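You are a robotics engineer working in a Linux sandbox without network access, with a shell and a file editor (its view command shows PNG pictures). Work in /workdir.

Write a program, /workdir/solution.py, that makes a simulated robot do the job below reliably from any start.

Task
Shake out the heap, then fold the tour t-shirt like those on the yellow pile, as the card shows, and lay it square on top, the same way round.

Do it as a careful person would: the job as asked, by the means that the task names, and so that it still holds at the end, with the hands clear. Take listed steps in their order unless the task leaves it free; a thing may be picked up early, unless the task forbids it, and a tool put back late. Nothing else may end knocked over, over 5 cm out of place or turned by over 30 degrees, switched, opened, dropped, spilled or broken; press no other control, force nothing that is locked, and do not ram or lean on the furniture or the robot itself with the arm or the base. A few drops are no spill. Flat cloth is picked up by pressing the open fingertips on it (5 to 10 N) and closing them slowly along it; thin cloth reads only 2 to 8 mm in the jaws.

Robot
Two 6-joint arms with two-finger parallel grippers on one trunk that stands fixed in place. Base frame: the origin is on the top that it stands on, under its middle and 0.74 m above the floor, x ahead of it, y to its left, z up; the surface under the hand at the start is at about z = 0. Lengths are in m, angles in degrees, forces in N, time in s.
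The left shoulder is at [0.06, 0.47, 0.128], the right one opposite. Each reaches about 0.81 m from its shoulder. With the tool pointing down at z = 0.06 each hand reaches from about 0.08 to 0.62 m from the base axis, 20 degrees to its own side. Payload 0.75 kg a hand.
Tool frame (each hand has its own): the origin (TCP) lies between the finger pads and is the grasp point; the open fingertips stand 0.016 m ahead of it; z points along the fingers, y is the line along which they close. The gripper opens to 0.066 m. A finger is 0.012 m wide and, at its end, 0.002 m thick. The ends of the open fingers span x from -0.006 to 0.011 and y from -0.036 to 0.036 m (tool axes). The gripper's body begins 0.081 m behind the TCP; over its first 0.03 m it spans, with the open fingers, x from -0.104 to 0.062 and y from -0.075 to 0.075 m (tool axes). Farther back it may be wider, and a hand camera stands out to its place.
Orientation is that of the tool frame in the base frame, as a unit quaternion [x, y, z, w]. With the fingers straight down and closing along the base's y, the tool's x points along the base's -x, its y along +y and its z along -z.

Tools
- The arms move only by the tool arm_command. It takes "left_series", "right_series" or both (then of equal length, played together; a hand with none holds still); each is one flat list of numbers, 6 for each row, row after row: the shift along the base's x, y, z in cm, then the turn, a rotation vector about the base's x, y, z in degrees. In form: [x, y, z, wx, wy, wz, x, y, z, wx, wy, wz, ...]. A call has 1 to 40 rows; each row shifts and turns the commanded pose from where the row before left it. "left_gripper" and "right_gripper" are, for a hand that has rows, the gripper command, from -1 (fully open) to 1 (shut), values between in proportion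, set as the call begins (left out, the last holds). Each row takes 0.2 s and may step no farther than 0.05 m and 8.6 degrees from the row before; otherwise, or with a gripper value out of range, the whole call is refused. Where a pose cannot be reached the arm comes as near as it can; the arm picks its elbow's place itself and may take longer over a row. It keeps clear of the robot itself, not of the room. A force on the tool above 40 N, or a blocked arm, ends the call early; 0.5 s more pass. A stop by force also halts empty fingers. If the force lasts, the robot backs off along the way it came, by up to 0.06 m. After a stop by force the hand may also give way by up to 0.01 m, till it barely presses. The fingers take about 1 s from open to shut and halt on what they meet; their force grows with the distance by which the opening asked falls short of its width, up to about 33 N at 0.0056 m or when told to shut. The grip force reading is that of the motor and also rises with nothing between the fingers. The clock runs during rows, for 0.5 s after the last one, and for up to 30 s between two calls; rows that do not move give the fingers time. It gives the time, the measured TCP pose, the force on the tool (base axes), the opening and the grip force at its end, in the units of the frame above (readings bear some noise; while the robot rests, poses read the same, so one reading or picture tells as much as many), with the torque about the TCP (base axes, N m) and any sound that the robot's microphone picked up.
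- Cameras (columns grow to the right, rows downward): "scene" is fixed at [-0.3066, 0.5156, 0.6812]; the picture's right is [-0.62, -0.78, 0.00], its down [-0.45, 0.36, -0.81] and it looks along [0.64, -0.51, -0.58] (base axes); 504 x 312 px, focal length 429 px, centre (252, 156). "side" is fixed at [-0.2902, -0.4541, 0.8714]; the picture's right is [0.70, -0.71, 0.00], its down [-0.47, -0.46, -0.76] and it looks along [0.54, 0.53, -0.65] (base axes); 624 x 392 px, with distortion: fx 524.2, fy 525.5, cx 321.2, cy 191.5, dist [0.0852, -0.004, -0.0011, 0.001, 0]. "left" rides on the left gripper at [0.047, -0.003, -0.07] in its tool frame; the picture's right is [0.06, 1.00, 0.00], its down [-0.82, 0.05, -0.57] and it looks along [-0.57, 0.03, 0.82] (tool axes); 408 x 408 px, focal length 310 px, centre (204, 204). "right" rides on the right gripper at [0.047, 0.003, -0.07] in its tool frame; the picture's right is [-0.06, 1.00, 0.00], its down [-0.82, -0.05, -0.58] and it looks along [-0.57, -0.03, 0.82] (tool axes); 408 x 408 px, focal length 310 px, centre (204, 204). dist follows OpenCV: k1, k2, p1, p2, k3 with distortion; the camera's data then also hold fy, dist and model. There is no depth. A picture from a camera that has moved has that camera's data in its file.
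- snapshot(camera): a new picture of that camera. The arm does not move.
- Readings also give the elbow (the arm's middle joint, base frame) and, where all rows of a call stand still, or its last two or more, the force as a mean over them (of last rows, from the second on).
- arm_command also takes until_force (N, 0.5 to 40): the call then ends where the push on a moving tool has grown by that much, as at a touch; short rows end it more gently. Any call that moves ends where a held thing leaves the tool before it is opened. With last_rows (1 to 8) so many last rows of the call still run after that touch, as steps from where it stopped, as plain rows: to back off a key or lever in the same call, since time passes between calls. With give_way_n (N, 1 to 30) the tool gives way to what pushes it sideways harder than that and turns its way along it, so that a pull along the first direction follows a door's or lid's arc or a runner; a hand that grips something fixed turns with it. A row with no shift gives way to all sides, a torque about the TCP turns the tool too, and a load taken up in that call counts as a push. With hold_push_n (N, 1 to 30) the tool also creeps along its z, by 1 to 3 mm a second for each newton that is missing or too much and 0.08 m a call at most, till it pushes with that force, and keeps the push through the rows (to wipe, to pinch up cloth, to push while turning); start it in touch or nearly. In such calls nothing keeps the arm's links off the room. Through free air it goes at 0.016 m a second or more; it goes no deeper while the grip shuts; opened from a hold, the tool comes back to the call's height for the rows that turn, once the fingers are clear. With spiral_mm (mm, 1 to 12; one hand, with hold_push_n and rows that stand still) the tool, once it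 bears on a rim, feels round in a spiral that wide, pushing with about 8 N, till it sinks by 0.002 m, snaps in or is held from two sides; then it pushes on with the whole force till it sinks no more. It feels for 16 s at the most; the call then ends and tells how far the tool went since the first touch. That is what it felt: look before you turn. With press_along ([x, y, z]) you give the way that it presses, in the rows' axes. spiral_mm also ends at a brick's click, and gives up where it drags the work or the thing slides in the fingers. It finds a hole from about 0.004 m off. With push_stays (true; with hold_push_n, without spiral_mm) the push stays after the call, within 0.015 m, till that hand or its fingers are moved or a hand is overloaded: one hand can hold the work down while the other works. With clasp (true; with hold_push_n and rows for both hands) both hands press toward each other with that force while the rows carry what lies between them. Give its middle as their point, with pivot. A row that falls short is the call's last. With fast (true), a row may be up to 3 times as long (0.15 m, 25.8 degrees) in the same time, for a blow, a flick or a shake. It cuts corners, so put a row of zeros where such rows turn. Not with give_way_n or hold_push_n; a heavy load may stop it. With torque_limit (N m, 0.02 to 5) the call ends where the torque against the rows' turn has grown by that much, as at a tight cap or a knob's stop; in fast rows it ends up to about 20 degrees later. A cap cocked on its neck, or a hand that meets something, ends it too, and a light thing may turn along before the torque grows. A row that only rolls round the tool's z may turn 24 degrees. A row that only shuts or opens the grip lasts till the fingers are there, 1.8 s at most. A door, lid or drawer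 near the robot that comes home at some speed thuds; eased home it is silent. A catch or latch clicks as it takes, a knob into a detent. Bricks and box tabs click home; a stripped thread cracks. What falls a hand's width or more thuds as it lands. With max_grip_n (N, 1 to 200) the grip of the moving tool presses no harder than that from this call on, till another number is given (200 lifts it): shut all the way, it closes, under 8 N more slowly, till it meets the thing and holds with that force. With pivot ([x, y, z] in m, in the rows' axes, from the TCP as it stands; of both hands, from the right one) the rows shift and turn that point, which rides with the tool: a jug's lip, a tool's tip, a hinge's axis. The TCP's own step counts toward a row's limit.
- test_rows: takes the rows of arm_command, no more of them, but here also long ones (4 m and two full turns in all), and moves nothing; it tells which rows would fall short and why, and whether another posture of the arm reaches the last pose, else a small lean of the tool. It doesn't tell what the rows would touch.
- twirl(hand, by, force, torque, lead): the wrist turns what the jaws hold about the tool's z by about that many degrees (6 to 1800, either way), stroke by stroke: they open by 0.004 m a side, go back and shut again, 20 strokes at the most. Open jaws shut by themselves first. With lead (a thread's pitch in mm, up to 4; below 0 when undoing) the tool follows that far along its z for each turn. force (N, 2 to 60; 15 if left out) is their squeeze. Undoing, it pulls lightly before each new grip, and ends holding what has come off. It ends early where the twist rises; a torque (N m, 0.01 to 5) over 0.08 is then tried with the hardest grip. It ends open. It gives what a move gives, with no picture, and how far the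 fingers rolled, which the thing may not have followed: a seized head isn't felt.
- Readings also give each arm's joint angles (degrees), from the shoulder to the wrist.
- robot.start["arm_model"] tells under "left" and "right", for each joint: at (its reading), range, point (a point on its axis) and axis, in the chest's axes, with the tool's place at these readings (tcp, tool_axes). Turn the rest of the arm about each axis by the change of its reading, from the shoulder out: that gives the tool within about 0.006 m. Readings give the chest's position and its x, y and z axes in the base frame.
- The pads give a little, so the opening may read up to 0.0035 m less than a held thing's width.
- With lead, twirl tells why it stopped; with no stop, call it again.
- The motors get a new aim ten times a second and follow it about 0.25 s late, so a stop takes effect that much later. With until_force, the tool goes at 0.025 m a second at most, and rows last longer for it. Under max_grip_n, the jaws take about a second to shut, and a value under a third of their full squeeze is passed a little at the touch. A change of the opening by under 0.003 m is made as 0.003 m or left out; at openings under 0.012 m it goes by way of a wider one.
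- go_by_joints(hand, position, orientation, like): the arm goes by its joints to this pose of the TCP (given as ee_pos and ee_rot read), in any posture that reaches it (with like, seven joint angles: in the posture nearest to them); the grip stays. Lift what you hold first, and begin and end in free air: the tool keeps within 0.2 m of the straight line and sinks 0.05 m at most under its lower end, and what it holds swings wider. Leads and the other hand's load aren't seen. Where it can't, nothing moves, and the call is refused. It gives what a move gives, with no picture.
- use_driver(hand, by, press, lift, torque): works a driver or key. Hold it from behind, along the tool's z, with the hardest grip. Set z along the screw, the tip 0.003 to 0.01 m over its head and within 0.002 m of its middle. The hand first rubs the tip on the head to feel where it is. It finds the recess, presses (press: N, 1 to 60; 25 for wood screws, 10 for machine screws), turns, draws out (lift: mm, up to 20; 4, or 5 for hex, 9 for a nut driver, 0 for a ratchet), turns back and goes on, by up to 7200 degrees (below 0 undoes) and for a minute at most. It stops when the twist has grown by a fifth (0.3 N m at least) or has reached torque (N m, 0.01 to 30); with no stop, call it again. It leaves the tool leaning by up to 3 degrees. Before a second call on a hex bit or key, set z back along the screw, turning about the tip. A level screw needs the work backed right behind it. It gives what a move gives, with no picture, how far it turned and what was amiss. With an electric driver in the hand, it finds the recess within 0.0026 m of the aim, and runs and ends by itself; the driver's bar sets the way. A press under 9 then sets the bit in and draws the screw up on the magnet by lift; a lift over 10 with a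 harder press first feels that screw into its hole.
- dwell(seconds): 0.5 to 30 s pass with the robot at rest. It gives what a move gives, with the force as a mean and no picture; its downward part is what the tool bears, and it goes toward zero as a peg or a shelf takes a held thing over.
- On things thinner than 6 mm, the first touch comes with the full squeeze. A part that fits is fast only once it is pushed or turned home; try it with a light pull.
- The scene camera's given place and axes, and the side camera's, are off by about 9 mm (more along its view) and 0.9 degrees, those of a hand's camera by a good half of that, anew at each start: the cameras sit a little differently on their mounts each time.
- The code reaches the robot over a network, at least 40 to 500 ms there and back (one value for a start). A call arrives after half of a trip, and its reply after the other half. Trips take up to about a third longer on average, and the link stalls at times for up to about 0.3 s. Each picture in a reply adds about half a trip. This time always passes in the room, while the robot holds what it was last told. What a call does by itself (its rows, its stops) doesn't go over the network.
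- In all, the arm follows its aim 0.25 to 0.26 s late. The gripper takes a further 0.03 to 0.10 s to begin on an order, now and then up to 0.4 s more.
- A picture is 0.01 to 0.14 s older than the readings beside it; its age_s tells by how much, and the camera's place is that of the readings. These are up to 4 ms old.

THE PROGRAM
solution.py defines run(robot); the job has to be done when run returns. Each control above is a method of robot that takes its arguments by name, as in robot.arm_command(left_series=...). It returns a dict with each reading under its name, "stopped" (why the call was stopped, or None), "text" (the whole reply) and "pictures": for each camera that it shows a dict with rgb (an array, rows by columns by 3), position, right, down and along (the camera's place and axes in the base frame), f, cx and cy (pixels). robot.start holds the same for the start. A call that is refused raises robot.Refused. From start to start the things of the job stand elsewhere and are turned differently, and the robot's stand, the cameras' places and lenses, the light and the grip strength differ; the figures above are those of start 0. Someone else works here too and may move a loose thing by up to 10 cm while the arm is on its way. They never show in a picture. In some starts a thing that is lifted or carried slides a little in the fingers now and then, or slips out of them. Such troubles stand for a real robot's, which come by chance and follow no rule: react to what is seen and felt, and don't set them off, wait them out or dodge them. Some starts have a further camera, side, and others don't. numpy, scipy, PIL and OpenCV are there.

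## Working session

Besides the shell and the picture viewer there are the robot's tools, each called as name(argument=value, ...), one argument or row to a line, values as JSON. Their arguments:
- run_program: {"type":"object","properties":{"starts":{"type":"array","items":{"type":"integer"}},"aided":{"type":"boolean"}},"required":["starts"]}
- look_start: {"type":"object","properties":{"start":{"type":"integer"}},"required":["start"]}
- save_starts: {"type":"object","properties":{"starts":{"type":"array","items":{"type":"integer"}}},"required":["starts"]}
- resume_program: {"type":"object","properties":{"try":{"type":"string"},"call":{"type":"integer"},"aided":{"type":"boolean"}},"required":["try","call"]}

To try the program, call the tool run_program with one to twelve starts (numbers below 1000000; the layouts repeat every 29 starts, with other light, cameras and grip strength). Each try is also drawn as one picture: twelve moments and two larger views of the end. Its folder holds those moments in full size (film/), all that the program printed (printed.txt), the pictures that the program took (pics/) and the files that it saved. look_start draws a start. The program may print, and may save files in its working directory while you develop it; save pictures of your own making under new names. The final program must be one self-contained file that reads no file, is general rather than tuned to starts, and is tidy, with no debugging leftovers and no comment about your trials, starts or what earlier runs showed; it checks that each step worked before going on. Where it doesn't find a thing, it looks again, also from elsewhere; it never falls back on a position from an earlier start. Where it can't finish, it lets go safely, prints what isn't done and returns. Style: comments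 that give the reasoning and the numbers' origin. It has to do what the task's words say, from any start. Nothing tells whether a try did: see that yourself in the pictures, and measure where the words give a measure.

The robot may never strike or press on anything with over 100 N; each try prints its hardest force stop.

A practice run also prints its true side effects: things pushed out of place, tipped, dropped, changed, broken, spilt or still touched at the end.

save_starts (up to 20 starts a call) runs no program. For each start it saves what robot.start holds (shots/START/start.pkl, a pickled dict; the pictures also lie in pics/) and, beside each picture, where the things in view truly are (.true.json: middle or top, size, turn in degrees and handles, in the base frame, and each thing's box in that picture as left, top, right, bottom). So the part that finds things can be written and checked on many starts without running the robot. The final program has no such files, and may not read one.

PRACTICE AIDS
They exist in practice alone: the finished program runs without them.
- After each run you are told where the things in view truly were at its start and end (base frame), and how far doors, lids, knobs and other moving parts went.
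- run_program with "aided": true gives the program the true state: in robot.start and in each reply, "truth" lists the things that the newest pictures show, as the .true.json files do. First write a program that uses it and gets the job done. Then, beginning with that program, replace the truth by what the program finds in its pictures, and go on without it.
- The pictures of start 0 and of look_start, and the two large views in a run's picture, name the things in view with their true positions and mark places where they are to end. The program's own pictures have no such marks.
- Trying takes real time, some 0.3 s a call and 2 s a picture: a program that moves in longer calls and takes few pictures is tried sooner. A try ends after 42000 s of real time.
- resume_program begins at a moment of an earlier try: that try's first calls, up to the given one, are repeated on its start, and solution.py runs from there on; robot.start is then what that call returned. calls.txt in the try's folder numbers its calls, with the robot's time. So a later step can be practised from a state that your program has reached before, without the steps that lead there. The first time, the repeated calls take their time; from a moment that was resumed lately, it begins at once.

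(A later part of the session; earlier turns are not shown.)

```bash
cd /workdir; cat src/40_see.py src/50_table.py
```

```text
# ------------------------------------------------------------------ seeing

GRID = map_xy(np.indices(MAP_SHAPE)[::-1].transpose(1, 2, 0))     # table coordinates of all map cells
NORMAL_WEIGHT = 0.015     # when outlines are compared, 10 degrees between them count as 2.6 mm


def yellowness(rgb):
    """Log of green over blue, which shade leaves alone: grey 0, wood near 0.4, the shirts over 0.7."""
    soft = blur(rgb, 0.7) + 6
    return np.log(soft[..., 1] / soft[..., 2])


def polygon(corners):
    mask = np.zeros(MAP_SHAPE, np.uint8)
    cv2.fillPoly(mask, [np.round(map_cell(corners) * 16).astype(np.int32)], 1, shift=4)
    return mask > 0


def patches(mask):
    """The connected parts of a mask with their holes filled, largest first."""
    outlines = cv2.findContours(mask.astype(np.uint8), cv2.RETR_EXTERNAL, cv2.CHAIN_APPROX_NONE)[0]
    return [cv2.drawContours(np.zeros(mask.shape, np.uint8), [c], 0, 1, -1) > 0
            for c in sorted(outlines, key=cv2.contourArea, reverse=True)[:6] if cv2.contourArea(c) > 12]


def area(mask):
    return mask.sum() * CELL**2


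def distance_to(mask):
    return cv2.distanceTransform((~mask).astype(np.uint8), cv2.DIST_L2, 5) * CELL


def sample(image, xy):
    """A map's values at table points."""
    cells = np.clip(np.round(map_cell(xy)).astype(int), 0, np.subtract(MAP_SHAPE[::-1], 1))
    return image[cells[..., 1], cells[..., 0]]


class Eyes:
    """Takes pictures and tells cloth from wood in them."""

    def __init__(self, arms):
        self.arms = arms
        self.fixed = [n for n in arms.robot.start["pictures"] if n not in HANDS]
        self.wood = {}

    def snap(self, *names):
        shots = [Picture(n, self.arms.robot.snapshot(camera=n)["pictures"][n]) for n in names]
        return [self.arms.calibration.correct(p) for p in shots]

    def learn_wood(self, pictures):
        """Each camera has its own colour cast: take the commonest tint within the arms' reach."""
        near = length(GRID - (0.3, 0.0)) < 0.33
        for name in {p.name for p in pictures}:
            tints = np.concatenate([p.on_map(yellowness(p.rgb))[near] for p in pictures if p.name == name])
            counts, edges = np.histogram(tints, np.arange(0.24, 0.6, 0.02))
            self.wood[name] = edges[counts.argmax()] + 0.01

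    def excess(self, picture):
        return yellowness(picture.rgb) - self.wood[picture.name]

    def top(self, pictures, z=0.003):
        return Top([(p, self.excess(p)) for p in pictures], z)

    def prints(self, picture, z):
        """Pixels of the round prints in a picture: holes in the yellow that are 8 cm across."""
        outlines, nesting = cv2.findContours((self.excess(picture) > 0.1).astype(np.uint8),
                                             cv2.RETR_CCOMP, cv2.CHAIN_APPROX_NONE)
        found = []
        for k, outline in enumerate(outlines):
            if nesting[0, k, 3] >= 0 and len(outline) > 30:
                rim = picture.on_plane(outline[:, 0], UP * z)[:, :2].astype(np.float32)
                centre, radius = cv2.minEnclosingCircle(rim)
                if 0.03 < radius < 0.055 and cv2.contourArea(rim) > 0.65 * np.pi * radius**2:
                    moments = cv2.moments(rim)
                    found.append(picture.project(at((moments["m10"], moments["m01"]), 0) / moments["m00"] + UP * z))
        return found


class Top:
    """The table from above, put together from pictures as if all in them lay at the height z."""

    def __init__(self, views, z):
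        total, tint = np.full(MAP_SHAPE, 1e-6, np.float32), np.zeros(MAP_SHAPE, np.float32)
        self.rgb = np.zeros(MAP_SHAPE + (3,), np.float32)
        self.bare = np.zeros(MAP_SHAPE, bool)
        for picture, excess in views:
            # Robot, card and print are greyer than wood; their blurred rims would pass for wood.
            clear = picture.on_map(shrink(excess > -0.11, 3).astype(np.float32), z) > 0.99
            here = picture.on_map(excess, z)
            self.bare |= clear & (here < 0.1)
            # The steepest view counts by far the most, as it shifts raised cloth the least.
            weight = clear * np.exp(-5 * length(GRID - picture.pos[:2]) / picture.pos[2]).astype(np.float32)
            total += weight
            tint += weight * here
            self.rgb += weight[..., None] * picture.on_map(picture.rgb, z)
        self.seen = total > 2e-6
        self.rgb /= total[..., None]
        self.bare = grow(shrink(self.bare, 1), 1)
        self.yellow = (tint / total > 0.19) & ~self.bare     # halfway between wood and cloth

    def cloth_at(self, xy):
        for mask in patches(self.yellow):
            if sample(mask, xy):
                return Patch(mask, self)
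        raise Trouble("no cloth is seen round the print")


class Patch:
    """A piece of cloth seen from above: its mask, and its outline with the outward normals."""

    def __init__(self, mask, top):
        self.mask, self.top = mask, top
        found = cv2.findContours(mask.astype(np.uint8), cv2.RETR_EXTERNAL, cv2.CHAIN_APPROX_NONE)[0]
        cells = max(found, key=len)[:, 0]
        self.outline = map_xy(cells)
        normals = unit(sample(np.dstack(np.gradient(blur(mask, 2))), self.outline))
        # Where something hides the cloth, the mask's outline is not the cloth's edge.
        true = sample(grow(top.bare, 3), self.outline)
        self.edge, self.normals = (self.outline + normals * CELL / 2)[true], normals[true]
        self.points = GRID[mask]
        self.centre = self.points.mean(axis=0)
        self.search = cKDTree(np.c_[self.edge, NORMAL_WEIGHT * self.normals])

    def tip_toward(self, direction, near=None, within=np.inf):
        """The point that sticks out farthest in a direction, of those near a place."""
        points = self.outline if near is None else self.outline[length(self.outline - near) < within]
        return points[np.argmax(points @ direction)] if len(points) else None

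    def farthest_from(self, xy):
        return self.outline[np.argmax(length(self.outline - xy))]

    def nearest_to(self, xy):
        return self.outline[np.argmin(length(self.outline - xy))]

    def outward_at(self, tip):
        """The heading in which a corner points."""
        near = length(self.points - tip)
        return heading(tip - self.points[near < near.min() + 0.05].mean(axis=0))

    def squareness(self, tip):
        """1 for a square corner, less for a bunched or a blunt one; its rounded tip makes 90 degrees look like 98."""
        ring = np.array([toward(a) for a in range(0, 360, 4)])
        angles = np.array([4 * sample(self.mask, tip + r * ring).sum() for r in (0.025, 0.05)])
        return (np.minimum(angles, 98) / np.maximum(angles, 98)).min()


class Lie:
    """How a flat thing lies: its origin and the heading of its v axis; u runs to the right of v."""

    def __init__(self, origin, way):
        self.origin, self.way = np.asarray(origin, float), way
        self.axes = rz(way - 90)[:2, :2]

    def place(self, uv):
        return self.origin + np.asarray(uv) @ self.axes.T

    def local(self, xy):
        return (np.asarray(xy) - self.origin) @ self.axes


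class Outline:
    """Points of a flat thing's edge with their outward normals, in its own axes."""

    def __init__(self, points, normals):
        self.points, self.normals = np.array(points), np.array(normals)

    def misses(self, lie, patch):
        """For each point of the outline, how far the nearest edge point is, and which it is."""
        return patch.search.query(np.c_[lie.place(self.points), NORMAL_WEIGHT * self.normals @ lie.axes.T])

    def agreement(self, lie, patch):
        """For each point of the outline, from 0 to 1 how well the patch's edge follows it."""
        return np.exp(-(self.misses(lie, patch)[0] / 0.008)**2)

    def refined(self, lie, patch, tolerances=(0.02, 0.014, 0.01, 0.01, 0.008, 0.008)):
        """The lie, moved step by step onto the parts of the edge that are near."""
        for tolerance in tolerances:
            miss, nearest = self.misses(lie, patch)
            weight = np.exp(-(miss / tolerance)**2)
            slopes = np.c_[self.normals, (self.points[:, ::-1] * (-1, 1) * self.normals).sum(axis=1)]
            off = ((lie.local(patch.edge[nearest]) - self.points) * self.normals).sum(axis=1)
            step = np.linalg.solve(slopes.T * weight @ slopes + np.diag([1, 1, 0.02]), slopes.T * weight @ off)
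            lie = Lie(lie.place(step[:2]), lie.way + np.degrees(step[2]))
        return lie


class Shape(Outline):
    """A symmetric outline, given by the corners of its right half from the bottom up."""
    SPACING = 0.005

    def __init__(self, half):
        self.corners = np.vstack([half, np.array(half)[::-1] * (-1, 1)])
        points, normals, telling = [], [], []
        for a, b in zip(self.corners, np.roll(self.corners, -1, axis=0)):
            n = max(round(length(b - a) / self.SPACING), 1)
            points += [a + (b - a) * (k + 0.5) / n for k in range(n)]
            normals += [unit((b - a)[::-1] * (1, -1))] * n
            telling += [min(np.sqrt(20 / n), 1)] * n      # any fold could pass for a long straight side
        super().__init__(points, normals)
        self.telling = np.array(telling)

    def matched(self, lie, patch, weights=1.0):
        """The length of outline that the patch's edge follows."""
        return (weights * self.agreement(lie, patch)).sum() * self.SPACING

    def likeness(self, lie, patch):
        """What speaks for a lie, less what speaks against it: a part folded over stays inside the outline."""
        outside = distance_to(polygon(lie.place(self.corners)))[patch.mask]
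        return self.matched(lie, patch, self.telling) - 15 * area(outside > 0.012) - 1.5 * outside.max()

    def fitted(self, patch, ways):
        """The lie, of about these headings, that matches most of the edge.

        Each edge point votes for where the shape's middle would be if it were
        a point of the shape with the same normal.
        """
        middle, found = self.points.mean(axis=0), []
        points, normals = patch.edge[::3], patch.normals[::3]
        bins = np.arange(-0.24, 0.241, 0.008)
        for way in ways:
            axes = Lie((0, 0), way).axes
            i, j = np.nonzero(normals @ axes @ self.normals.T > 0.97)
            votes = points[i] - (self.points[j] - middle) @ axes.T - patch.centre
            counts = blur(np.histogram2d(*votes.T, bins=(bins, bins), weights=self.telling[j])[0], 0.7)
            peak = bins[list(np.unravel_index(counts.argmax(), counts.shape))] + 0.004
            found.append((counts.max(), Lie(patch.centre + peak - axes @ middle, way)))
        best = [self.refined(lie, patch) for _, lie in sorted(found, key=lambda f: -f[0])[:30]]
        return max(best, key=lambda lie: self.likeness(lie, patch))


class Oblong:
    """A folded shirt seen from above, measured along its own middle line; its origin is its lower end."""

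    def __init__(self, patch, way):
        self.patch, self.lie = patch, Lie(patch.centre, way)
        for _ in range(3):
            u, v = self.lie.local(patch.points).T
            low, high = np.percentile(v, (0.3, 99.7))
            self.length = high - low + CELL
            # The ends are left out: the corners of hem and shoulders are rounded or slant.
            self.stations = np.linspace(0.1, 0.9, 9) * (self.length - 0.04) + 0.02
            sides = np.array([np.percentile(u[abs(v - low - s) < 0.008], (0, 100)) for s in self.stations])
            slope, middle = np.polyfit(self.stations, sides.mean(axis=1), 1)
            self.lie = Lie(self.lie.place((middle, low - CELL / 2)), self.lie.way - np.degrees(np.arctan(slope)))
        self.widths = sides[:, 1] - sides[:, 0] + CELL

    def ends_at(self, across):
        """Where the cloth begins and ends along a line that lies so far from the middle line."""
        u, v = self.lie.local(self.patch.points).T
        near = abs(u - across)
        return np.percentile(v[near < near.min() + 0.008], (0, 100)) + (-CELL / 2, CELL / 2)
# ---------------------------------------------------------- shirt and table

# The flat shirt in metres, as measured from above: u across from the middle, v up from the hem.
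HEM, SLEEVE, SEAM = np.array([0.168, 0.0]), np.array([0.271, 0.365]), np.array([0.165, 0.437])
SHIRT_LENGTH = 0.472
COLLAR = [(0.063, SHIRT_LENGTH), (0.025, 0.459)]
SHIRT = Shape([HEM, (0.168, 0.285), (0.218, 0.272), SLEEVE, SEAM, *COLLAR])
PRINT = np.array([0.0, 0.318])


class Pile:
    """The folded shirts: how the top one lies (v toward its collar), its size and its height."""

    def __init__(self, eyes, pictures):
        self.label = self.find_label(eyes, pictures)
        if self.label is None:
            raise Trouble("the pile's print is not seen")
        self.height = self.label[2]
        patch = eyes.top(pictures, self.height).cloth_at(self.label)
        centre, sides, angle = cv2.minAreaRect(patch.outline.astype(np.float32))
        # The print sits toward the fold, away from the collar.
        quarter = max(range(4), key=lambda k: toward(angle + 90 * k) @ (centre - self.label[:2]))
        self.length, self.width = sides[quarter % 2], sides[1 - quarter % 2]
        # The corners are rounded, so the sides lie some 3 mm inside the rectangle round them.
        u, v = self.width / 2 - 0.004, self.length / 2 - 0.003
        self.lie = Shape([(u, -v), (u, v)]).refined(Lie(centre, angle + 90 * quarter), patch)

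    @staticmethod
    def find_label(eyes, pictures):
        """The point, 1.5 to 12 cm above the table, at which most sight lines to a print meet, or None."""
        lines = [(p.pos, unit(p.rays(pixel))) for p in pictures for pixel in eyes.prints(p, 0.04)]
        origins, rays = np.reshape(lines, (-1, 2, 3)).transpose(1, 0, 2)
        across = np.eye(3) - rays[:, :, None] * rays[:, None]

        def meeting(used):
            return np.linalg.solve(across[used].sum(axis=0), np.einsum("kij,kj->i", across[used], origins[used]))

        points = [meeting([i, j]) for i in range(len(rays)) for j in range(i) if rays[i] @ rays[j] < 0.98]
        groups = [length(np.einsum("kij,kj->ki", across, p - origins)) < 0.005 for p in points if 0.015 < p[2] < 0.12]
        return meeting(max(groups, key=sum)) if max(map(sum, groups), default=0) > 1 else None

    def mask(self, margin):
        return polygon(self.lie.place(np.array([[1, 1], [1, -1], [-1, -1], [-1, 1]])
                                      * (self.width / 2 + margin, self.length / 2 + margin)))


class Table:
    """Where the table is free, and the place on it at which the shirt can lie flat."""

    def __init__(self, pile, top):
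        self.pile, self.top = pile, top
        free = top.seen.copy()
        for mask in patches(top.yellow):
            free |= mask
        free = shrink(grow(free, 6), 4) & ~pile.mask(0.006)
        self.space = distance_to(~free) - distance_to(free)
        # What hides the wood beyond the work area is the card, which leans back by 20 degrees.
        card = ~free & ~pile.mask(0.02) & (GRID[..., 0] > 0.4) & (abs(GRID[..., 1]) < 0.4)
        foot = GRID[::4, ::4][card[::4, ::4]]
        self.room = Room([at(p + (0.34 * z, 0), z) for z in np.arange(0, 0.28, 0.018) for p in foot]
                         + [at(p, pile.height) for p in GRID[::4, ::4][pile.mask(0)[::4, ::4]]])
        self.layout = self.find_layout()

    def find_layout(self):
        """The hem goes toward the right arm, which has to reach its corners, the sleeves to the left arm."""
        origins = np.mgrid[0.16:0.36:0.005, -0.12:0.1:0.005].reshape(2, -1).T
        found = []
        for way in range(74, 107, 4):
            points = origins[:, None] + Lie((0, 0), way).place(SHIRT.points[::2])
            spare = sample(self.space, points).min(axis=1)
            # Within 14 cm of its own shoulder the left hand could not take the near sleeve.
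            sleeves = origins + Lie((0, 0), way).place(SLEEVE * (-1, 1))
            spare = np.minimum(spare, length(sleeves - SHOULDER["left"][:2]) - 0.14)
            worth = np.minimum(spare, 0.025) + 0.2 * np.minimum(spare, 0.05) - 0.1 * origins[:, 1] - abs(way - 92) / 3000
            found.append((worth.max(), Lie(origins[worth.argmax()], way)))
        return max(found, key=lambda f: f[0])[1]
```

```bash
cd /workdir; cat src/60_hands.py src/70_job.py
```

```text
# ---------------------------------------------------------------- pinching

PRESS = 0.003       # aiming this far under the table makes the soft joints press with 5 to 10 N
RELEASE = 0.03      # wider open, low fingers would drag the cloth apart
CORNER_GRIP, CORNER_OPENING = 0.024, 0.034


class Spot:
    """A pinch: one fingertip lands on the cloth at inner, the other one the opening farther outward.

    The closing line may be skewed from that heading by the angles given, at a cost. The outer
    fingertip comes down to the height, and the inner one stays higher by the cloth's thickness.
    """

    def __init__(self, inner, outward, opening, skews, height=0.0, thickness=0.0):
        self.inner, self.outward, self.opening = np.asarray(inner, float), outward, opening
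        self.skews, self.height, self.thickness = skews, height, thickness
        self.unroll = 0.0      # by how much the wrist will have to roll back afterwards

    def middle(self, skew):
        return self.inner + toward(self.outward + skew) * self.opening / 2

    def pose(self, hand, grasp, opening):
        """The pose in which the fingers, so far open, just touch; a grasp is a skew, a flip and a lean."""
        skew, flip, lean = grasp
        tilt = min(np.degrees(self.thickness / opening), 20)
        upright = turn(at(toward(self.outward + skew + 90), 0) * tilt) @ rz(self.outward + skew + flip) @ DOWN
        return touching(hand, at(self.middle(skew), self.height), turn(upright[:, 1] * lean) @ upright, opening)

    def poses(self, hand, grasp):
        return [self.pose(hand, grasp, self.opening)]

    def closing(self, hand, grasp):
        """The steps from landing to holding, each a pose, an opening and a time."""
        # The fingers need 0.3 s to begin and shut at their full opening a second; meanwhile they sink on.
        return [(raised(self.pose(hand, grasp, self.opening), -PRESS - 0.0005), 0.0, 0.3 + self.opening / FULL_OPENING)]

    def choices(self, room, hand):
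        """The grasps that are in reach, each with its cost and its pose, best first.

        The fingertips' heights are set, so the tool is free to lean about its closing line only.
        """
        found = []
        for grasp in itertools.product(self.skews, (-90, 90), range(-42, 43, 6)):
            poses, (skew, _, lean) = self.poses(hand, grasp), grasp
            if all(abs(p[5]) < 166 and beyond(hand, p) == 0 and not cramped(hand, p)
                   and room.gap({hand: p}) > room.MARGIN for p in poses):
                later = abs(poses[0][5] + skew - self.unroll)
                winding = 0.05 * (abs(poses[0][5]) + later) + max(later - 160, 0)
                found.append((abs(skew) + lean**2 / 30 + winding, grasp, poses[0]))
        return sorted(found, key=lambda f: f[0])


class Step(Spot):
    """A pinch across the step from a thin layer up to a thick stack; each fingertip drags only what it bears on.

    To keep the outer one bearing, the jaws close by stages and tilt more at each.
    """

    def middle(self, skew):
        return super().middle(0)

    def poses(self, hand, grasp):
        return [self.pose(hand, grasp, w) for w in np.linspace(self.opening, 0.008, 4)]

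    def closing(self, hand, grasp):
        stages = zip(self.poses(hand, grasp), np.linspace(self.opening, 0.008, 4))
        return [(raised(pose, -PRESS), w, ROW) if w > 0.01 else (raised(pose, -PRESS), 0.0, 3 * ROW)
                for pose, w in stages][1:]


def edge_spot(point, outward, grip, thickness, height=0.0):
    """A pinch across a straight edge, which lifts all its plies as a small flap and leaves no lasting crease.

    One fingertip lands by grip inside the edge, the other one clear of it.
    """
    return Spot(point - toward(outward) * grip, outward, min(grip + 0.01, FULL_OPENING), range(-50, 51, 10),
                height, thickness)


def corner_spot(tip, pointing, line=None):
    """A pinch across the edge at a corner; at best square to the line to the other hand, if that is given."""
    outward = pointing if line is None else pointing + wrap(2 * (line + 90 - pointing)) / 2
    skews = [s for s in range(-165, 166, 15) if abs(outward + s - pointing) <= 75]
    return Spot(tip - CORNER_GRIP * toward(pointing), outward, CORNER_OPENING, skews)


def bound_for(spots, ends):
    """Tell the spots of both hands where they will be carried to."""
    turned = wrap(heading(ends["left"] - ends["right"]) - heading(spots["left"].inner - spots["right"].inner))
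    for hand, spot in spots.items():
        spot.unroll = turned - bearing(hand, ends[hand]) + bearing(hand, spot.inner)
    return spots


def grasps_for(room, spots):
    """The grasps for one hand's spot or both hands' spots that keep the arms apart, best first."""
    options = [[(cost, h, grasp, room.balls(h, pose)) for cost, grasp, pose in s.choices(room, h)]
               for h, s in spots.items()]
    for choice in sorted(itertools.product(*options), key=lambda c: sum(option[0] for option in c)):
        if room.between(*(option[3] for option in choice)) > room.APART:
            yield {hand: grasp for _, hand, grasp, _ in choice}


def backward_lean(hand, point, way, most):
    """The lean that points the fingers as far back from a heading as the arm reaches; leaning across it helps."""
    local = rz(bearing(hand, point))[:2, :2]
    across = toward(way + 90) * np.sign(toward(way + 90) @ local[:, 0])
    leans = [side * across - back * toward(way) for back in range(most, -46, -5) for side in (0, 15, 30)]
    return next((lean for lean in leans if beyond(hand, place(point + TIP * UP, *(lean @ local)), 3) == 0), leans[-1])


class Hands:
    """Pinching cloth, carrying it and letting it go."""

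    def __init__(self, arms):
        self.arms = arms
        self.pinched, self.held = {}, {}      # the poses and the fingertips' places at the last pinch

    def landing(self, poses):
        """The move that presses the open fingertips down; a hand that has no part in it keeps out of the way."""
        def higher(height):
            return {h: raised(p, height) for h, p in poses.items()}

        move, above = self.arms.move(), higher(0.09)
        if len(poses) == 2 and length(poses["left"][:2] - poses["right"][:2]) < 0.27:
            # A rolling wrist trails the rest of its arm, so the hands finish rolling well apart.
            move.to({h: p + np.r_[0.05 * unit(p[:2] - above[OTHER[h]][:2]), 0.03, 0, 0, 0] for h, p in above.items()})
            move.wait(2 * ROW).to(above, rows=2)
        else:
            move.to({**{h: PARK[h] for h in HANDS if not self.arms.holds(h)}, **above})
        return move.straight(higher(0.012), 2).straight(higher(0.001 - PRESS), 1).wait(ROW)

    def plan(self, spots):
        """The best grasps that the robot can reach and the move to them, or None.

        Grasps of about the same cost are much alike, so after one that fails, ever more are skipped.
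        """
        for rank, grasps in enumerate(itertools.islice(grasps_for(self.arms.room, spots), 101)):
            if np.sqrt(rank) % 1 == 0:
                move = self.landing({h: s.poses(h, grasps[h])[0] for h, s in spots.items()})
                if move.in_reach():
                    return grasps, move
        return None

    def pinch(self, spots):
        arms, plan = self.arms, self.plan(spots)
        if plan is None:
            raise Trouble("the cloth is out of reach")
        grasps, move = plan
        if move.run({h: s.opening for h, s in spots.items()}):
            raise Missed("a hand met something on its way to the cloth")
        for step in zip(*(s.closing(h, grasps[h]) for h, s in spots.items())):
            poses, openings, seconds = zip(*step)
            arms.move().straight(dict(zip(spots, poses)), round(max(seconds) / ROW)).run(dict(zip(spots, openings)))
        self.pinched = dict(arms.pose)
        self.held = {h: (p[:3] + TIP * axes_of(h, p)[:, 2])[:2] for h, p in self.pinched.items()}
        if not all(map(arms.holds, spots)):
            raise Missed("a pinch came up empty")

    def check(self, *hands):
        if self.arms.reply["stopped"] or not all(map(self.arms.holds, hands)):
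            raise Trouble(self.arms.reply["stopped"] or "the cloth has slipped out")

    def skew(self, hand, line):
        """By how much the closing line at the pinch was off square to a heading."""
        return wrap(2 * (heading(axes_of(hand, self.pinched[hand])[:, 1]) - line - 90)) / 2

    def carrying(self, hand, xy, z, turned=0.0, lean=(0.0, 0.0)):
        """The pose with the fingertips at xy and z, turned by so much since the pinch.

        lean is the way in which the fingers point, seen from above, times their angle from upright.
        """
        first = self.pinched[hand]
        roll = np.clip(first[5] + bearing(hand, xy) - bearing(hand, first) - turned, -165, 165)
        pose = eased(hand, place(at(xy, z + TIP), *(lean @ rz(bearing(hand, xy))[:2, :2]), roll))
        pose[:3] += TIP * (-UP - axes_of(hand, pose)[:, 2])
        return pose

    def pair(self, centre, way, span, z, tilt=0.0, leans=(0.0, 0.0), squared=1.0):
        """Poses for both hands, the left one lying toward way from the right one and higher by tilt.

        The share squared of the pinches' skew is rolled out, so that the jaws lie flat on hanging cloth.
        """
        room, line = self.arms.room, heading(self.held["left"] - self.held["right"])
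        half = np.sqrt(span**2 - tilt**2) * toward(way) / 2
        # The grippers are wider than a folded shirt, so close together they have to lean apart.
        for apart in range(0, 40, 2):
            poses = {h: self.carrying(h, centre + k * half, z + k * tilt / 2, wrap(way - line) - squared * self.skew(h, line),
                                      lean - k * apart * toward(way))
                     for h, k, lean in zip(HANDS, (1, -1), np.broadcast_to(leans, (2, 2)))}
            if room.between(*(room.balls(h, p) for h, p in poses.items())) > room.APART:
                break
        return poses

    def let_go(self, hands=HANDS, sweep=None):
        """Open a little and draw the fingers back off the cloth; a sweep before that unrolls the flap they held."""
        arms = self.arms
        low = [h for h in hands if arms.pose[h][2] < 0.14 or arms.opening[h] == 0]
        if low:
            move = arms.move().wait(ROW)
            if sweep is not None:
                move.wait(ROW).by(sweep, low, rows=2)
            move.to({h: move.last[h][:3] - 0.05 * axes_of(h, arms.pose[h])[:, 2] for h in low}, rows=2)
            move.by(UP * 0.07, low, rows=1).run({h: max(arms.opening[h], RELEASE) for h in low})
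# --------------------------------------------------------------------- job

# Poses from which the two hand cameras together see all of the table between pile, card and edge.
LOOK = {"left": place((0.37, 0.31, 0.49), 38, -9, -162), "right": place((0.18, -0.04, 0.48), 48, 24, 148)}
LEFT_LOOK = place((0.22, 0.26, 0.55), 46, -18, -153)      # the most that the left one sees alone
PARK = {"left": place((0.35, 0.42, 0.3), roll=-90), "right": place((0.28, -0.33, 0.3), roll=90)}
# Views of the table with much lean and roll between them, which the calibration needs.
SURVEY = {"left": [place((0.3, 0.3, 0.25), -20), place((0.33, 0.1, 0.22), -10), place((0.33, 0.1, 0.22), roll=-80),
                   place((0.2, 0.2, 0.42), 30, 0, -165), place((0.45, 0.44, 0.42), 35, 0, -165), LOOK["left"]],
          "right": [place((0.3, -0.35, 0.25), -20), place((0.3, -0.2, 0.22), -10), place((0.3, -0.2, 0.22), roll=80),
                    place((0.33, -0.17, 0.42), 30, 0, 165), place((0.1, -0.22, 0.42), 30, 0, 165), LOOK["right"]]}
MOST_SECONDS = 900      # three times as long as the job takes


class Job:
    """The robot's arms, eyes and hands, and what they have found on the table."""

    def __init__(self, robot):
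        self.arms = Arms(robot)
        self.eyes, self.hands = Eyes(self.arms), Hands(self.arms)
        self.table = None
        self.last_look = None, []       # the arms' reply at the last look, and its pictures

    def check_time(self):
        if self.arms.reply["time_s"] > MOST_SECONDS:
            raise TimeoutError("the time that was set for the job is up")

    def tour(self):
        """Pictures of the whole table by the hand cameras."""
        pictures = []
        for poses in zip(*SURVEY.values()):
            self.arms.move().to(dict(zip(HANDS, poses))).run()
            pictures += self.eyes.snap(*HANDS)
        return pictures

    def survey(self):
        """Calibrate, and find the pile, the card and the free table."""
        pictures, fixed = self.tour(), self.eyes.snap(*self.eyes.fixed)
        self.fit = self.arms.calibration.fit(pictures + fixed)
        self.arms.update_poses()
        self.eyes.learn_wood(pictures + fixed)
        top = self.eyes.top(pictures)
        # The pile covers more of the table than the heap does, and shows its print.
        places = [GRID[mask].mean(axis=0) for mask in patches(top.yellow) if area(mask) > 0.015]
        self.table = Table(self.find_pile(places), top)
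        self.arms.room = self.table.room

    def find_pile(self, places):
        """Look at each place from two sides, and from two more if need be."""
        for xy in places:
            pictures = []
            for picture in self.views_of(xy):
                pictures.append(picture)
                try:
                    pile = Pile(self.eyes, pictures)
                except Trouble:
                    continue
                if 0.8 * SHIRT_LENGTH < 2 * pile.length < 1.2 * SHIRT_LENGTH:
                    return pile
        raise Trouble("the pile is not found")

    def check_pile(self):
        """Whether the pile's own print shows; if that has moved, the pile is measured again."""
        old = self.table.pile
        pictures, label = self.print_near(old.lie.origin)
        if label is None or abs(label[2] - old.height) > 0.008:
            return False
        if length(label - old.label) > 0.01:
            pile = Pile(self.eyes, pictures)
            # Where the shirt touches the pile they look like one, and only the print's shift is known.
            if max(abs(pile.width - old.width), abs(pile.length - old.length)) > 0.01:
                pile.width, pile.length = old.width, old.length
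                pile.lie = Lie(old.lie.origin + (label - old.label)[:2], old.lie.way)
            self.table = Table(pile, self.table.top)
            self.arms.room = self.table.room
        return True

    def troubled(self, trouble):
        pass

    def print_near(self, xy):
        """Pictures of a place, and the middle of the print that they show there, or None."""
        pictures = []
        for picture in self.views_of(xy):
            pictures.append(picture)
            label = Pile.find_label(self.eyes, pictures)
            if label is not None:
                break
        return pictures, label

    def beside_pile(self, pictures, z=0.003):
        """The largest piece of cloth that the pictures show beside the pile, or None; a scrap does not count."""
        top = self.eyes.top(pictures, z)
        found = patches(top.yellow & ~self.table.pile.mask(0.015))
        return Patch(found[0], top) if found and area(found[0]) > 0.002 else None

    def shirt_in(self, pictures, z=0.003):
        patch = self.beside_pile(pictures, z)
        if patch is None:
            raise Trouble("the shirt is not in sight")
        return patch

    def overview(self):
        """Let go and take pictures from above, unless nothing has moved since the last ones."""
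        if self.last_look[0] is not self.arms.reply:
            self.hands.let_go()
            self.arms.move().to(LOOK).run({h: FULL_OPENING for h in HANDS})
            self.last_look = self.arms.reply, self.eyes.snap(*HANDS)
        return self.last_look[1]

    def look(self, z=0.003):
        """The shirt, whose edges lie at about the height z, as seen from above or else from all round."""
        return self.beside_pile(self.overview(), z) or self.shirt_in(self.tour(), z)

    def look_past_right_hand(self):
        """Let go with the left hand only, and look at the shirt with its camera."""
        self.hands.let_go(["left"])
        self.arms.move().to({"left": LEFT_LOOK}).run({"left": FULL_OPENING})
        return self.shirt_in(self.eyes.snap("left", *self.eyes.fixed))

    def views_of(self, xy):
        """Pictures of a place on the pile by the right hand's camera, from one side after the other."""
        self.hands.let_go()
        for shift in ((0.08, 0.02), (-0.06, 0.0), (0.02, 0.08), (0.06, -0.06)):
            pose = viewing("right", at(xy + shift, 0.38), at(xy, 0.04), 160)
            self.arms.move().to({"left": PARK["left"], "right": pose}).run({"right": FULL_OPENING})
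            yield self.eyes.snap("right")[0]
```

```bash
cd /workdir; cat src/72_spread.py
```

```text
# --------------------------------------------------------------- spreading

# Of each side of the shirt, the right hand takes the hem corner and the left hand the sleeve tip.
CORNER = {"right": HEM, "left": SLEEVE}
OUTWARD = {"right": toward(-45), "left": toward(13)}
# Laying down by two hands, row by row: the share of the way that is made, and the height as a share
# of the hanging length. The hands come straight down till the cloth's lower end lies on the table,
# and then go forward about as fast as they sink, so that it is neither dragged nor piled up.
LAYING = np.array([[0, 1.16], [0, 1.065], [0, 0.97], [0, 0.87], [0, 0.775], [0.083, 0.715], [0.167, 0.655],
                   [0.25, 0.59], [0.333, 0.53], [0.417, 0.47], [0.5, 0.41], [0.583, 0.355], [0.667, 0.305],
                   [0.75, 0.25], [0.833, 0.195], [0.917, 0.145], [1, 0.09], [1, 0.025]])
DIAGONAL = length(SLEEVE + HEM * (1, -1))       # from a sleeve's tip to the opposite hem corner: no line is longer
TRAIL_VIEW = viewing("right", np.array([0.32, -0.14, 0.28]), np.array([0.33, 0.03, 0]), -35)


def open_share(patch):
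    return area(patch.mask) / cv2.contourArea(SHIRT.corners.astype(np.float32))


class Spread:
    """What is seen of the shirt: how its flat part lies, and how well its corners show."""

    def __init__(self, patch, guess=None):
        self.patch = patch
        self.lie = SHIRT.refined(guess, patch) if guess else SHIRT.fitted(patch, range(0, 360, 4))
        self.misses = SHIRT.misses(self.lie, patch)[0]
        self.matched = SHIRT.matched(self.lie, patch)
        # Doubled along any one line, the shirt still covers more than half of its area.
        self.recognised = open_share(patch) > 0.52
        inked = ~patch.top.yellow & patch.mask & (length(GRID - self.lie.place(PRINT)) < 0.07)
        self.face_up = area(inked) > 0.002      # the disc covers 0.005 square metres
        self.due = {(h, side): self.lie.place(CORNER[h] * (side, 1)) for h in HANDS for side in (1, -1)}
        self.tips, self.showing = {}, {}
        for key, due in self.due.items():
            self.find_corner(key, due)

    def find_corner(self, key, due, within=0.09):
        """Note the tip that stands for a corner, and from 0 to 1 how near its place and how square it is."""
        hand, side = key
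        tip = self.patch.tip_toward(self.lie.axes @ (OUTWARD[hand] * (side, 1)), due, within)
        self.tips[key] = due if tip is None else tip
        self.showing[key] = 0 if tip is None else np.exp(-(1.5 * length(tip - due) / within)**2) * self.patch.squareness(tip)

    def worth(self, side):
        """How well a side shows; a hem corner that is not the true one does more harm than such a sleeve tip."""
        return self.showing["right", side] * np.sqrt(self.showing["left", side])

    def corner_near(self, xy):
        return min(self.due, key=lambda key: length(self.due[key] - xy))

    def miss_near(self, uv, within):
        """How far the cloth's edge is from the pattern's, on average round a place of the pattern."""
        return self.misses[length(SHIRT.points - uv) < within].mean()

    def roughness(self):
        """The worst fault, in units of what folding still smooths out: a pleat, a tucked collar or hem, a slack corner."""
        # Its blurred rim makes a quite flat shirt look 4 % larger than the pattern.
        return max((1.04 - open_share(self.patch)) / 0.065,
                   self.miss_near((0, SHIRT_LENGTH), 0.13) / 0.013, self.miss_near((0, 0), 0.1) / 0.008,
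                   *(length(self.tips[key] - due) / 0.032 if self.showing[key] else np.inf for key, due in self.due.items()))

    def spot(self, hand, side, line=None):
        tip = self.tips[hand, side]
        return corner_spot(tip, self.patch.outward_at(tip), line)


class Spreader:
    """Gets the shirt from a heap to lying flat and face down.

    Whatever a hanging cloth is held by, a corner hangs lowest. So one hand finds the ends of a
    diagonal; laid down by these the shirt shows a whole side, and laid down by that it is flat.
    """

    def __init__(self, job):
        self.job, self.arms, self.hands = job, job.arms, job.hands
        self.laid = []      # where the hands were when they last laid the shirt down
        self.progress = []      # how much of the outline matched before each lay by a side
        self.misses = 0         # pinches that missed in a row

    def free_x(self, y, gap):
        """How far ahead a thing may be at y if it is to keep this gap from the card."""
        xs = np.arange(0.36, 0.62, 0.005)
        blocked = sample(self.job.table.space, np.c_[xs, np.full(len(xs), y)]) < 0
        return (xs[blocked.argmax()] if blocked.any() else xs[-1]) - gap

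    def trail(self, hanging):
        """Hang the shirt from the left hand, shake it and lay it toward +y; returns a spot at its loose end."""
        first = np.array([min(0.33, self.free_x(0, 0.16)), -0.05])
        way = np.array([0.03, hanging + 0.06])      # longer than the cloth, which draws it straight
        roll = np.clip(self.arms.pose["left"][5], -120, 0)
        move = self.arms.move().by(UP * 0.07, ["left"], CALM)
        move.to({"left": place(at(first, 0.605), 40, 0, roll), "right": PARK["right"]})
        for _ in range(2):
            move.by(-UP * 0.13, ["left"], rows=1).by(UP * 0.13, ["left"], rows=1)
        move.wait(2 * ROW).to({"left": place(at(first + 0.08 * way, hanging - 0.03), 30, 0, roll)})
        move.to({"left": place(at(first + 0.5 * way, hanging / 2), 0, 0, roll)})
        move.to({"left": at(first + 0.87 * way, 0.07), "right": TRAIL_VIEW})
        move.to({"left": at(first + way, 0.035)}, CALM).run()
        self.hands.check("left")
        self.laid = [self.arms.pose["left"][:2]]
        cloth = self.job.shirt_in(self.job.eyes.snap("right"))
        tip = cloth.farthest_from(self.laid[0])
        return corner_spot(tip, cloth.outward_at(tip))

    def took(self, spots):
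        """Pinch the spots if they are in reach."""
        if self.hands.plan(spots) is None:
            return False
        self.hands.pinch(spots)
        return True

    def shake_out(self, height):
        """Take the heap in the middle with wide open fingers; held there, it hangs some 0.4 m long."""
        heap = self.job.look()
        depth = distance_to(~heap.mask)[heap.mask]
        inner = heap.points[depth > depth.max() / 2]
        for xy in inner[np.argsort(length(inner - heap.centre))][::100]:
            if self.took({"left": Spot(xy - (FULL_OPENING / 2, 0), 0, FULL_OPENING, range(-30, 31, 15), height)}):
                return self.trail(0.42)
        raise Trouble("the heap is out of reach")

    def take_back(self):
        """Lift a badly laid shirt off the pile by the part that lies nearest to the left arm."""
        pile = self.job.table.pile
        spots = [Spot(pile.lie.place((u, v)), pile.lie.way, 0.05, range(-90, 91, 15), pile.height + PRESS)
                 for u in (-0.05, 0, 0.05) for v in (0.04, 0, -0.04)]
        self.hands.let_go()
        for spot in sorted(spots, key=lambda s: length(s.inner - SHOULDER["left"][:2])):
            if self.took({"left": spot}):
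                self.arms.move().by(UP * 0.35, ["left"], CALM).run()
                return self.trail(0.45)
        raise Trouble("the shirt on the pile is out of reach")

    def stretch(self, spot):
        """Go from one lowest corner to the next till the trail is a diagonal, and lay the shirt down by its ends."""
        self.progress = []
        for tries_left in (2, 1, 0):
            self.hands.let_go()
            self.hands.pinch({"left": spot})
            spot = self.trail(DIAGONAL - CORNER_GRIP)
            # Hems and cuffs curl, which takes some 3 cm off a trail.
            whole = length(spot.inner - self.laid[0]) > DIAGONAL - 2 * CORNER_GRIP - 0.036
            if (whole or not tries_left) and self.took({"right": spot}):
                self.lay_by_ends(DIAGONAL)
                return self.go_on_from_ends()

    def hang(self, span, depth, squared):
        """Hang the shirt, depth long, from both hands and shake it."""
        hands = self.hands
        high, line = np.array([0.32, 0.11 if squared else 0.15]), hands.held["left"] - hands.held["right"]
        move = self.arms.move().by(UP * 0.07, speed=CALM)
        move.to(hands.pair((high + hands.held["right"] + line / 2) / 2, 88 + wrap(heading(line) - 88) / 3,
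                           min(span, length(line)), 0.6 * depth, squared=squared))
        move.to(hands.pair(high, 88, span, 1.14 * depth, squared=squared))
        for _ in range(2):
            move.by(-UP * 0.1, rows=1).by(UP * 0.1, rows=1)
        move.wait(3 * ROW).run()
        hands.check(*HANDS)

    def lay(self, span, depth, first, last, squared):
        """Lay the hanging shirt down; first and last are the middle between the hands and their line's heading."""
        move = self.arms.move()
        for k, (made, height) in enumerate(LAYING):
            turned = min(made * (2.5 - 1.5 * made), 1)      # the line is straight before much cloth is down
            x, y, way = np.add(first, np.subtract(last, first) * (made, made, turned))
            # A sleeve sticks out farther than a hem corner, so the left hand is the higher one.
            tilt = 0.07 * min(height, 1) * squared
            move.to(self.hands.pair(np.array([x, y]), way, span, height * depth, tilt, squared=squared),
                    rows=1 if k else 5)
        move.run()
        self.hands.check(*HANDS)
        self.laid = [self.arms.pose[h][:2] for h in HANDS]

    def lay_by_ends(self, apart):
        """Lay the shirt down toward the card by two corners that are so far apart."""
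        held = self.hands.held
        span = min(length(held["left"] - held["right"]) + 0.015, apart - 2 * CORNER_GRIP)
        last = np.array([min(0.42, self.free_x(-0.05, 0.085)), -0.05]) + span / 2 * toward(82)
        self.hang(span, 0.33, 0)
        self.lay(span, 0.33, (0.16, 0.14, 78), (*last, 82), 0)

    def go_on_from_ends(self):
        """Laid down by a diagonal, the shirt shows its free sleeve; the right hand keeps what it has."""
        seen = Spread(self.job.look_past_right_hand())
        left, right = map(seen.corner_near, self.laid)
        if not seen.recognised:
            return
        if right[0] == "right":
            # That is a hem corner, and the free sleeve is on its side.
            if seen.showing["left", right[1]] > 0.2 and self.took({"left": self.side_spots(seen, right[1])["left"]}):
                self.lay_by_side()
            return
        if left[0] == "right":
            # That is a sleeve. Pleats shorten the free one, so it is looked for farther round its place.
            free = "left", -right[1]
            seen.find_corner(free, seen.due[free], 0.13)
            if seen.showing[free] < 0.1 or not self.took({"left": seen.spot(*free)}):
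                return
            self.lay_by_ends(2 * SLEEVE[0])
        # Laid down by both sleeves, the shirt shows its hem, and the left hand takes over the right one's sleeve.
        seen = Spread(self.job.look())
        sleeve = seen.corner_near(self.laid[1])
        seen.find_corner(sleeve, self.laid[1] - (0, CORNER_GRIP), 0.07)
        if sleeve[0] == "left" and seen.recognised:
            self.by_side(seen, sleeve[1], least=0.2, slack=0.045)

    def side_ends(self):
        """Where the fingertips are when the shirt has been laid out by its far side."""
        return {h: self.job.table.layout.place(CORNER[h] - CORNER_GRIP * OUTWARD[h]) for h in HANDS}

    def side_spots(self, seen, side):
        line = heading(seen.tips["left", side] - seen.tips["right", side])
        return bound_for({h: seen.spot(h, side, line) for h in HANDS}, self.side_ends())

    def lay_by_side(self, slack=0.02):
        """Lay the shirt out by a side, drawing so much slack out of it."""
        ends, held = self.side_ends(), self.hands.held
        line, depth = ends["left"] - ends["right"], SLEEVE[0] + HEM[0]
        span = min(length(held["left"] - held["right"]) + slack, length(line) + 0.006)
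        self.hang(span, depth, 1)
        self.lay(span, depth, (0.04, 0.12, 104), (*(ends["right"] + line / 2), heading(line)), 1)
        self.hands.let_go(sweep=at(0.03 * toward(-15), 0))

    def by_side(self, seen, side, least=0.3, slack=0.02):
        """Lay the shirt out by a side, if its corners show well enough."""
        if seen.worth(side) < least or not self.took(self.side_spots(seen, side)):
            return False
        self.progress.append(seen.matched)
        self.lay_by_side(slack)
        return True

    def by_a_side(self, seen):
        """The side that is held ends as side 1, so the shirt turns over when it is held by side -1."""
        # That is wanted when the print is up, and worth a try when the last two lays gained nothing.
        stuck = len(self.progress) > 1 and np.ptp(self.progress[-2:] + [seen.matched]) < 0.12
        wanted = -1 if seen.face_up or stuck else 1
        sides = sorted((1, -1), key=lambda s: -seen.worth(s) * ((3 if stuck else 1.7) if s == wanted else 1))
        return len(self.progress) < 8 and any(self.by_side(seen, side) for side in sides)

    def by_a_sleeve(self, seen):
        """From a sleeve's tip, the opposite hem corner hangs lowest."""
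        for side in sorted((1, -1), key=lambda s: -seen.showing["left", s]):
            spot = seen.spot("left", side)
            if seen.showing["left", side] > 0.4 and self.hands.plan({"left": spot}):
                self.stretch(spot)
                return True
        return False

    def by_a_tip(self, patch):
        """What lies farthest from where the shirt was last held is a corner."""
        held = np.linspace(self.laid[0], self.laid[-1], 20)
        for tip in patch.edge[np.argsort(-cKDTree(held).query(patch.edge)[0])][:200:20]:
            spot = corner_spot(tip, patch.outward_at(tip))
            if self.hands.plan({"left": spot}):
                self.stretch(spot)
                return True
        return False

    def ready(self, seen):
        """Whether the shirt lies flat and face down where it can be folded; each further lay lowers the demand a little."""
        return (seen.roughness() < np.clip(0.84 + 0.08 * len(self.progress), 1, 1.3) and not seen.face_up
                and abs(wrap(seen.lie.way - self.job.table.layout.way)) < 15)

    def step(self, seen):
        """One step toward flat, by the shortest way that what is seen allows and that has not just failed."""
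        if seen.recognised and self.misses < 2 and (self.by_a_side(seen) or self.by_a_sleeve(seen)):
            return
        if not (self.laid and self.misses == 0 and self.by_a_tip(seen.patch)):
            # The heap is some 7 cm high and covers a sixth of the shirt's area; each pinch that misses goes deeper.
            heights = (0.05, 0.03, 0.012) if open_share(seen.patch) < 0.21 else (0.012, 0.004, 0.0)
            self.stretch(retried(self.shake_out, heights))

    def spread(self):
        """Go on till the shirt has been laid down ready for folding; returns how it lies."""
        while True:
            seen = Spread(self.job.look())
            if self.laid and self.ready(seen):
                self.laid, self.progress = [], []
                return seen.lie
            self.job.check_time()
            try:
                self.step(seen)
                self.misses = 0
            except Missed as miss:
                self.job.troubled(miss)
                self.misses += 1
```

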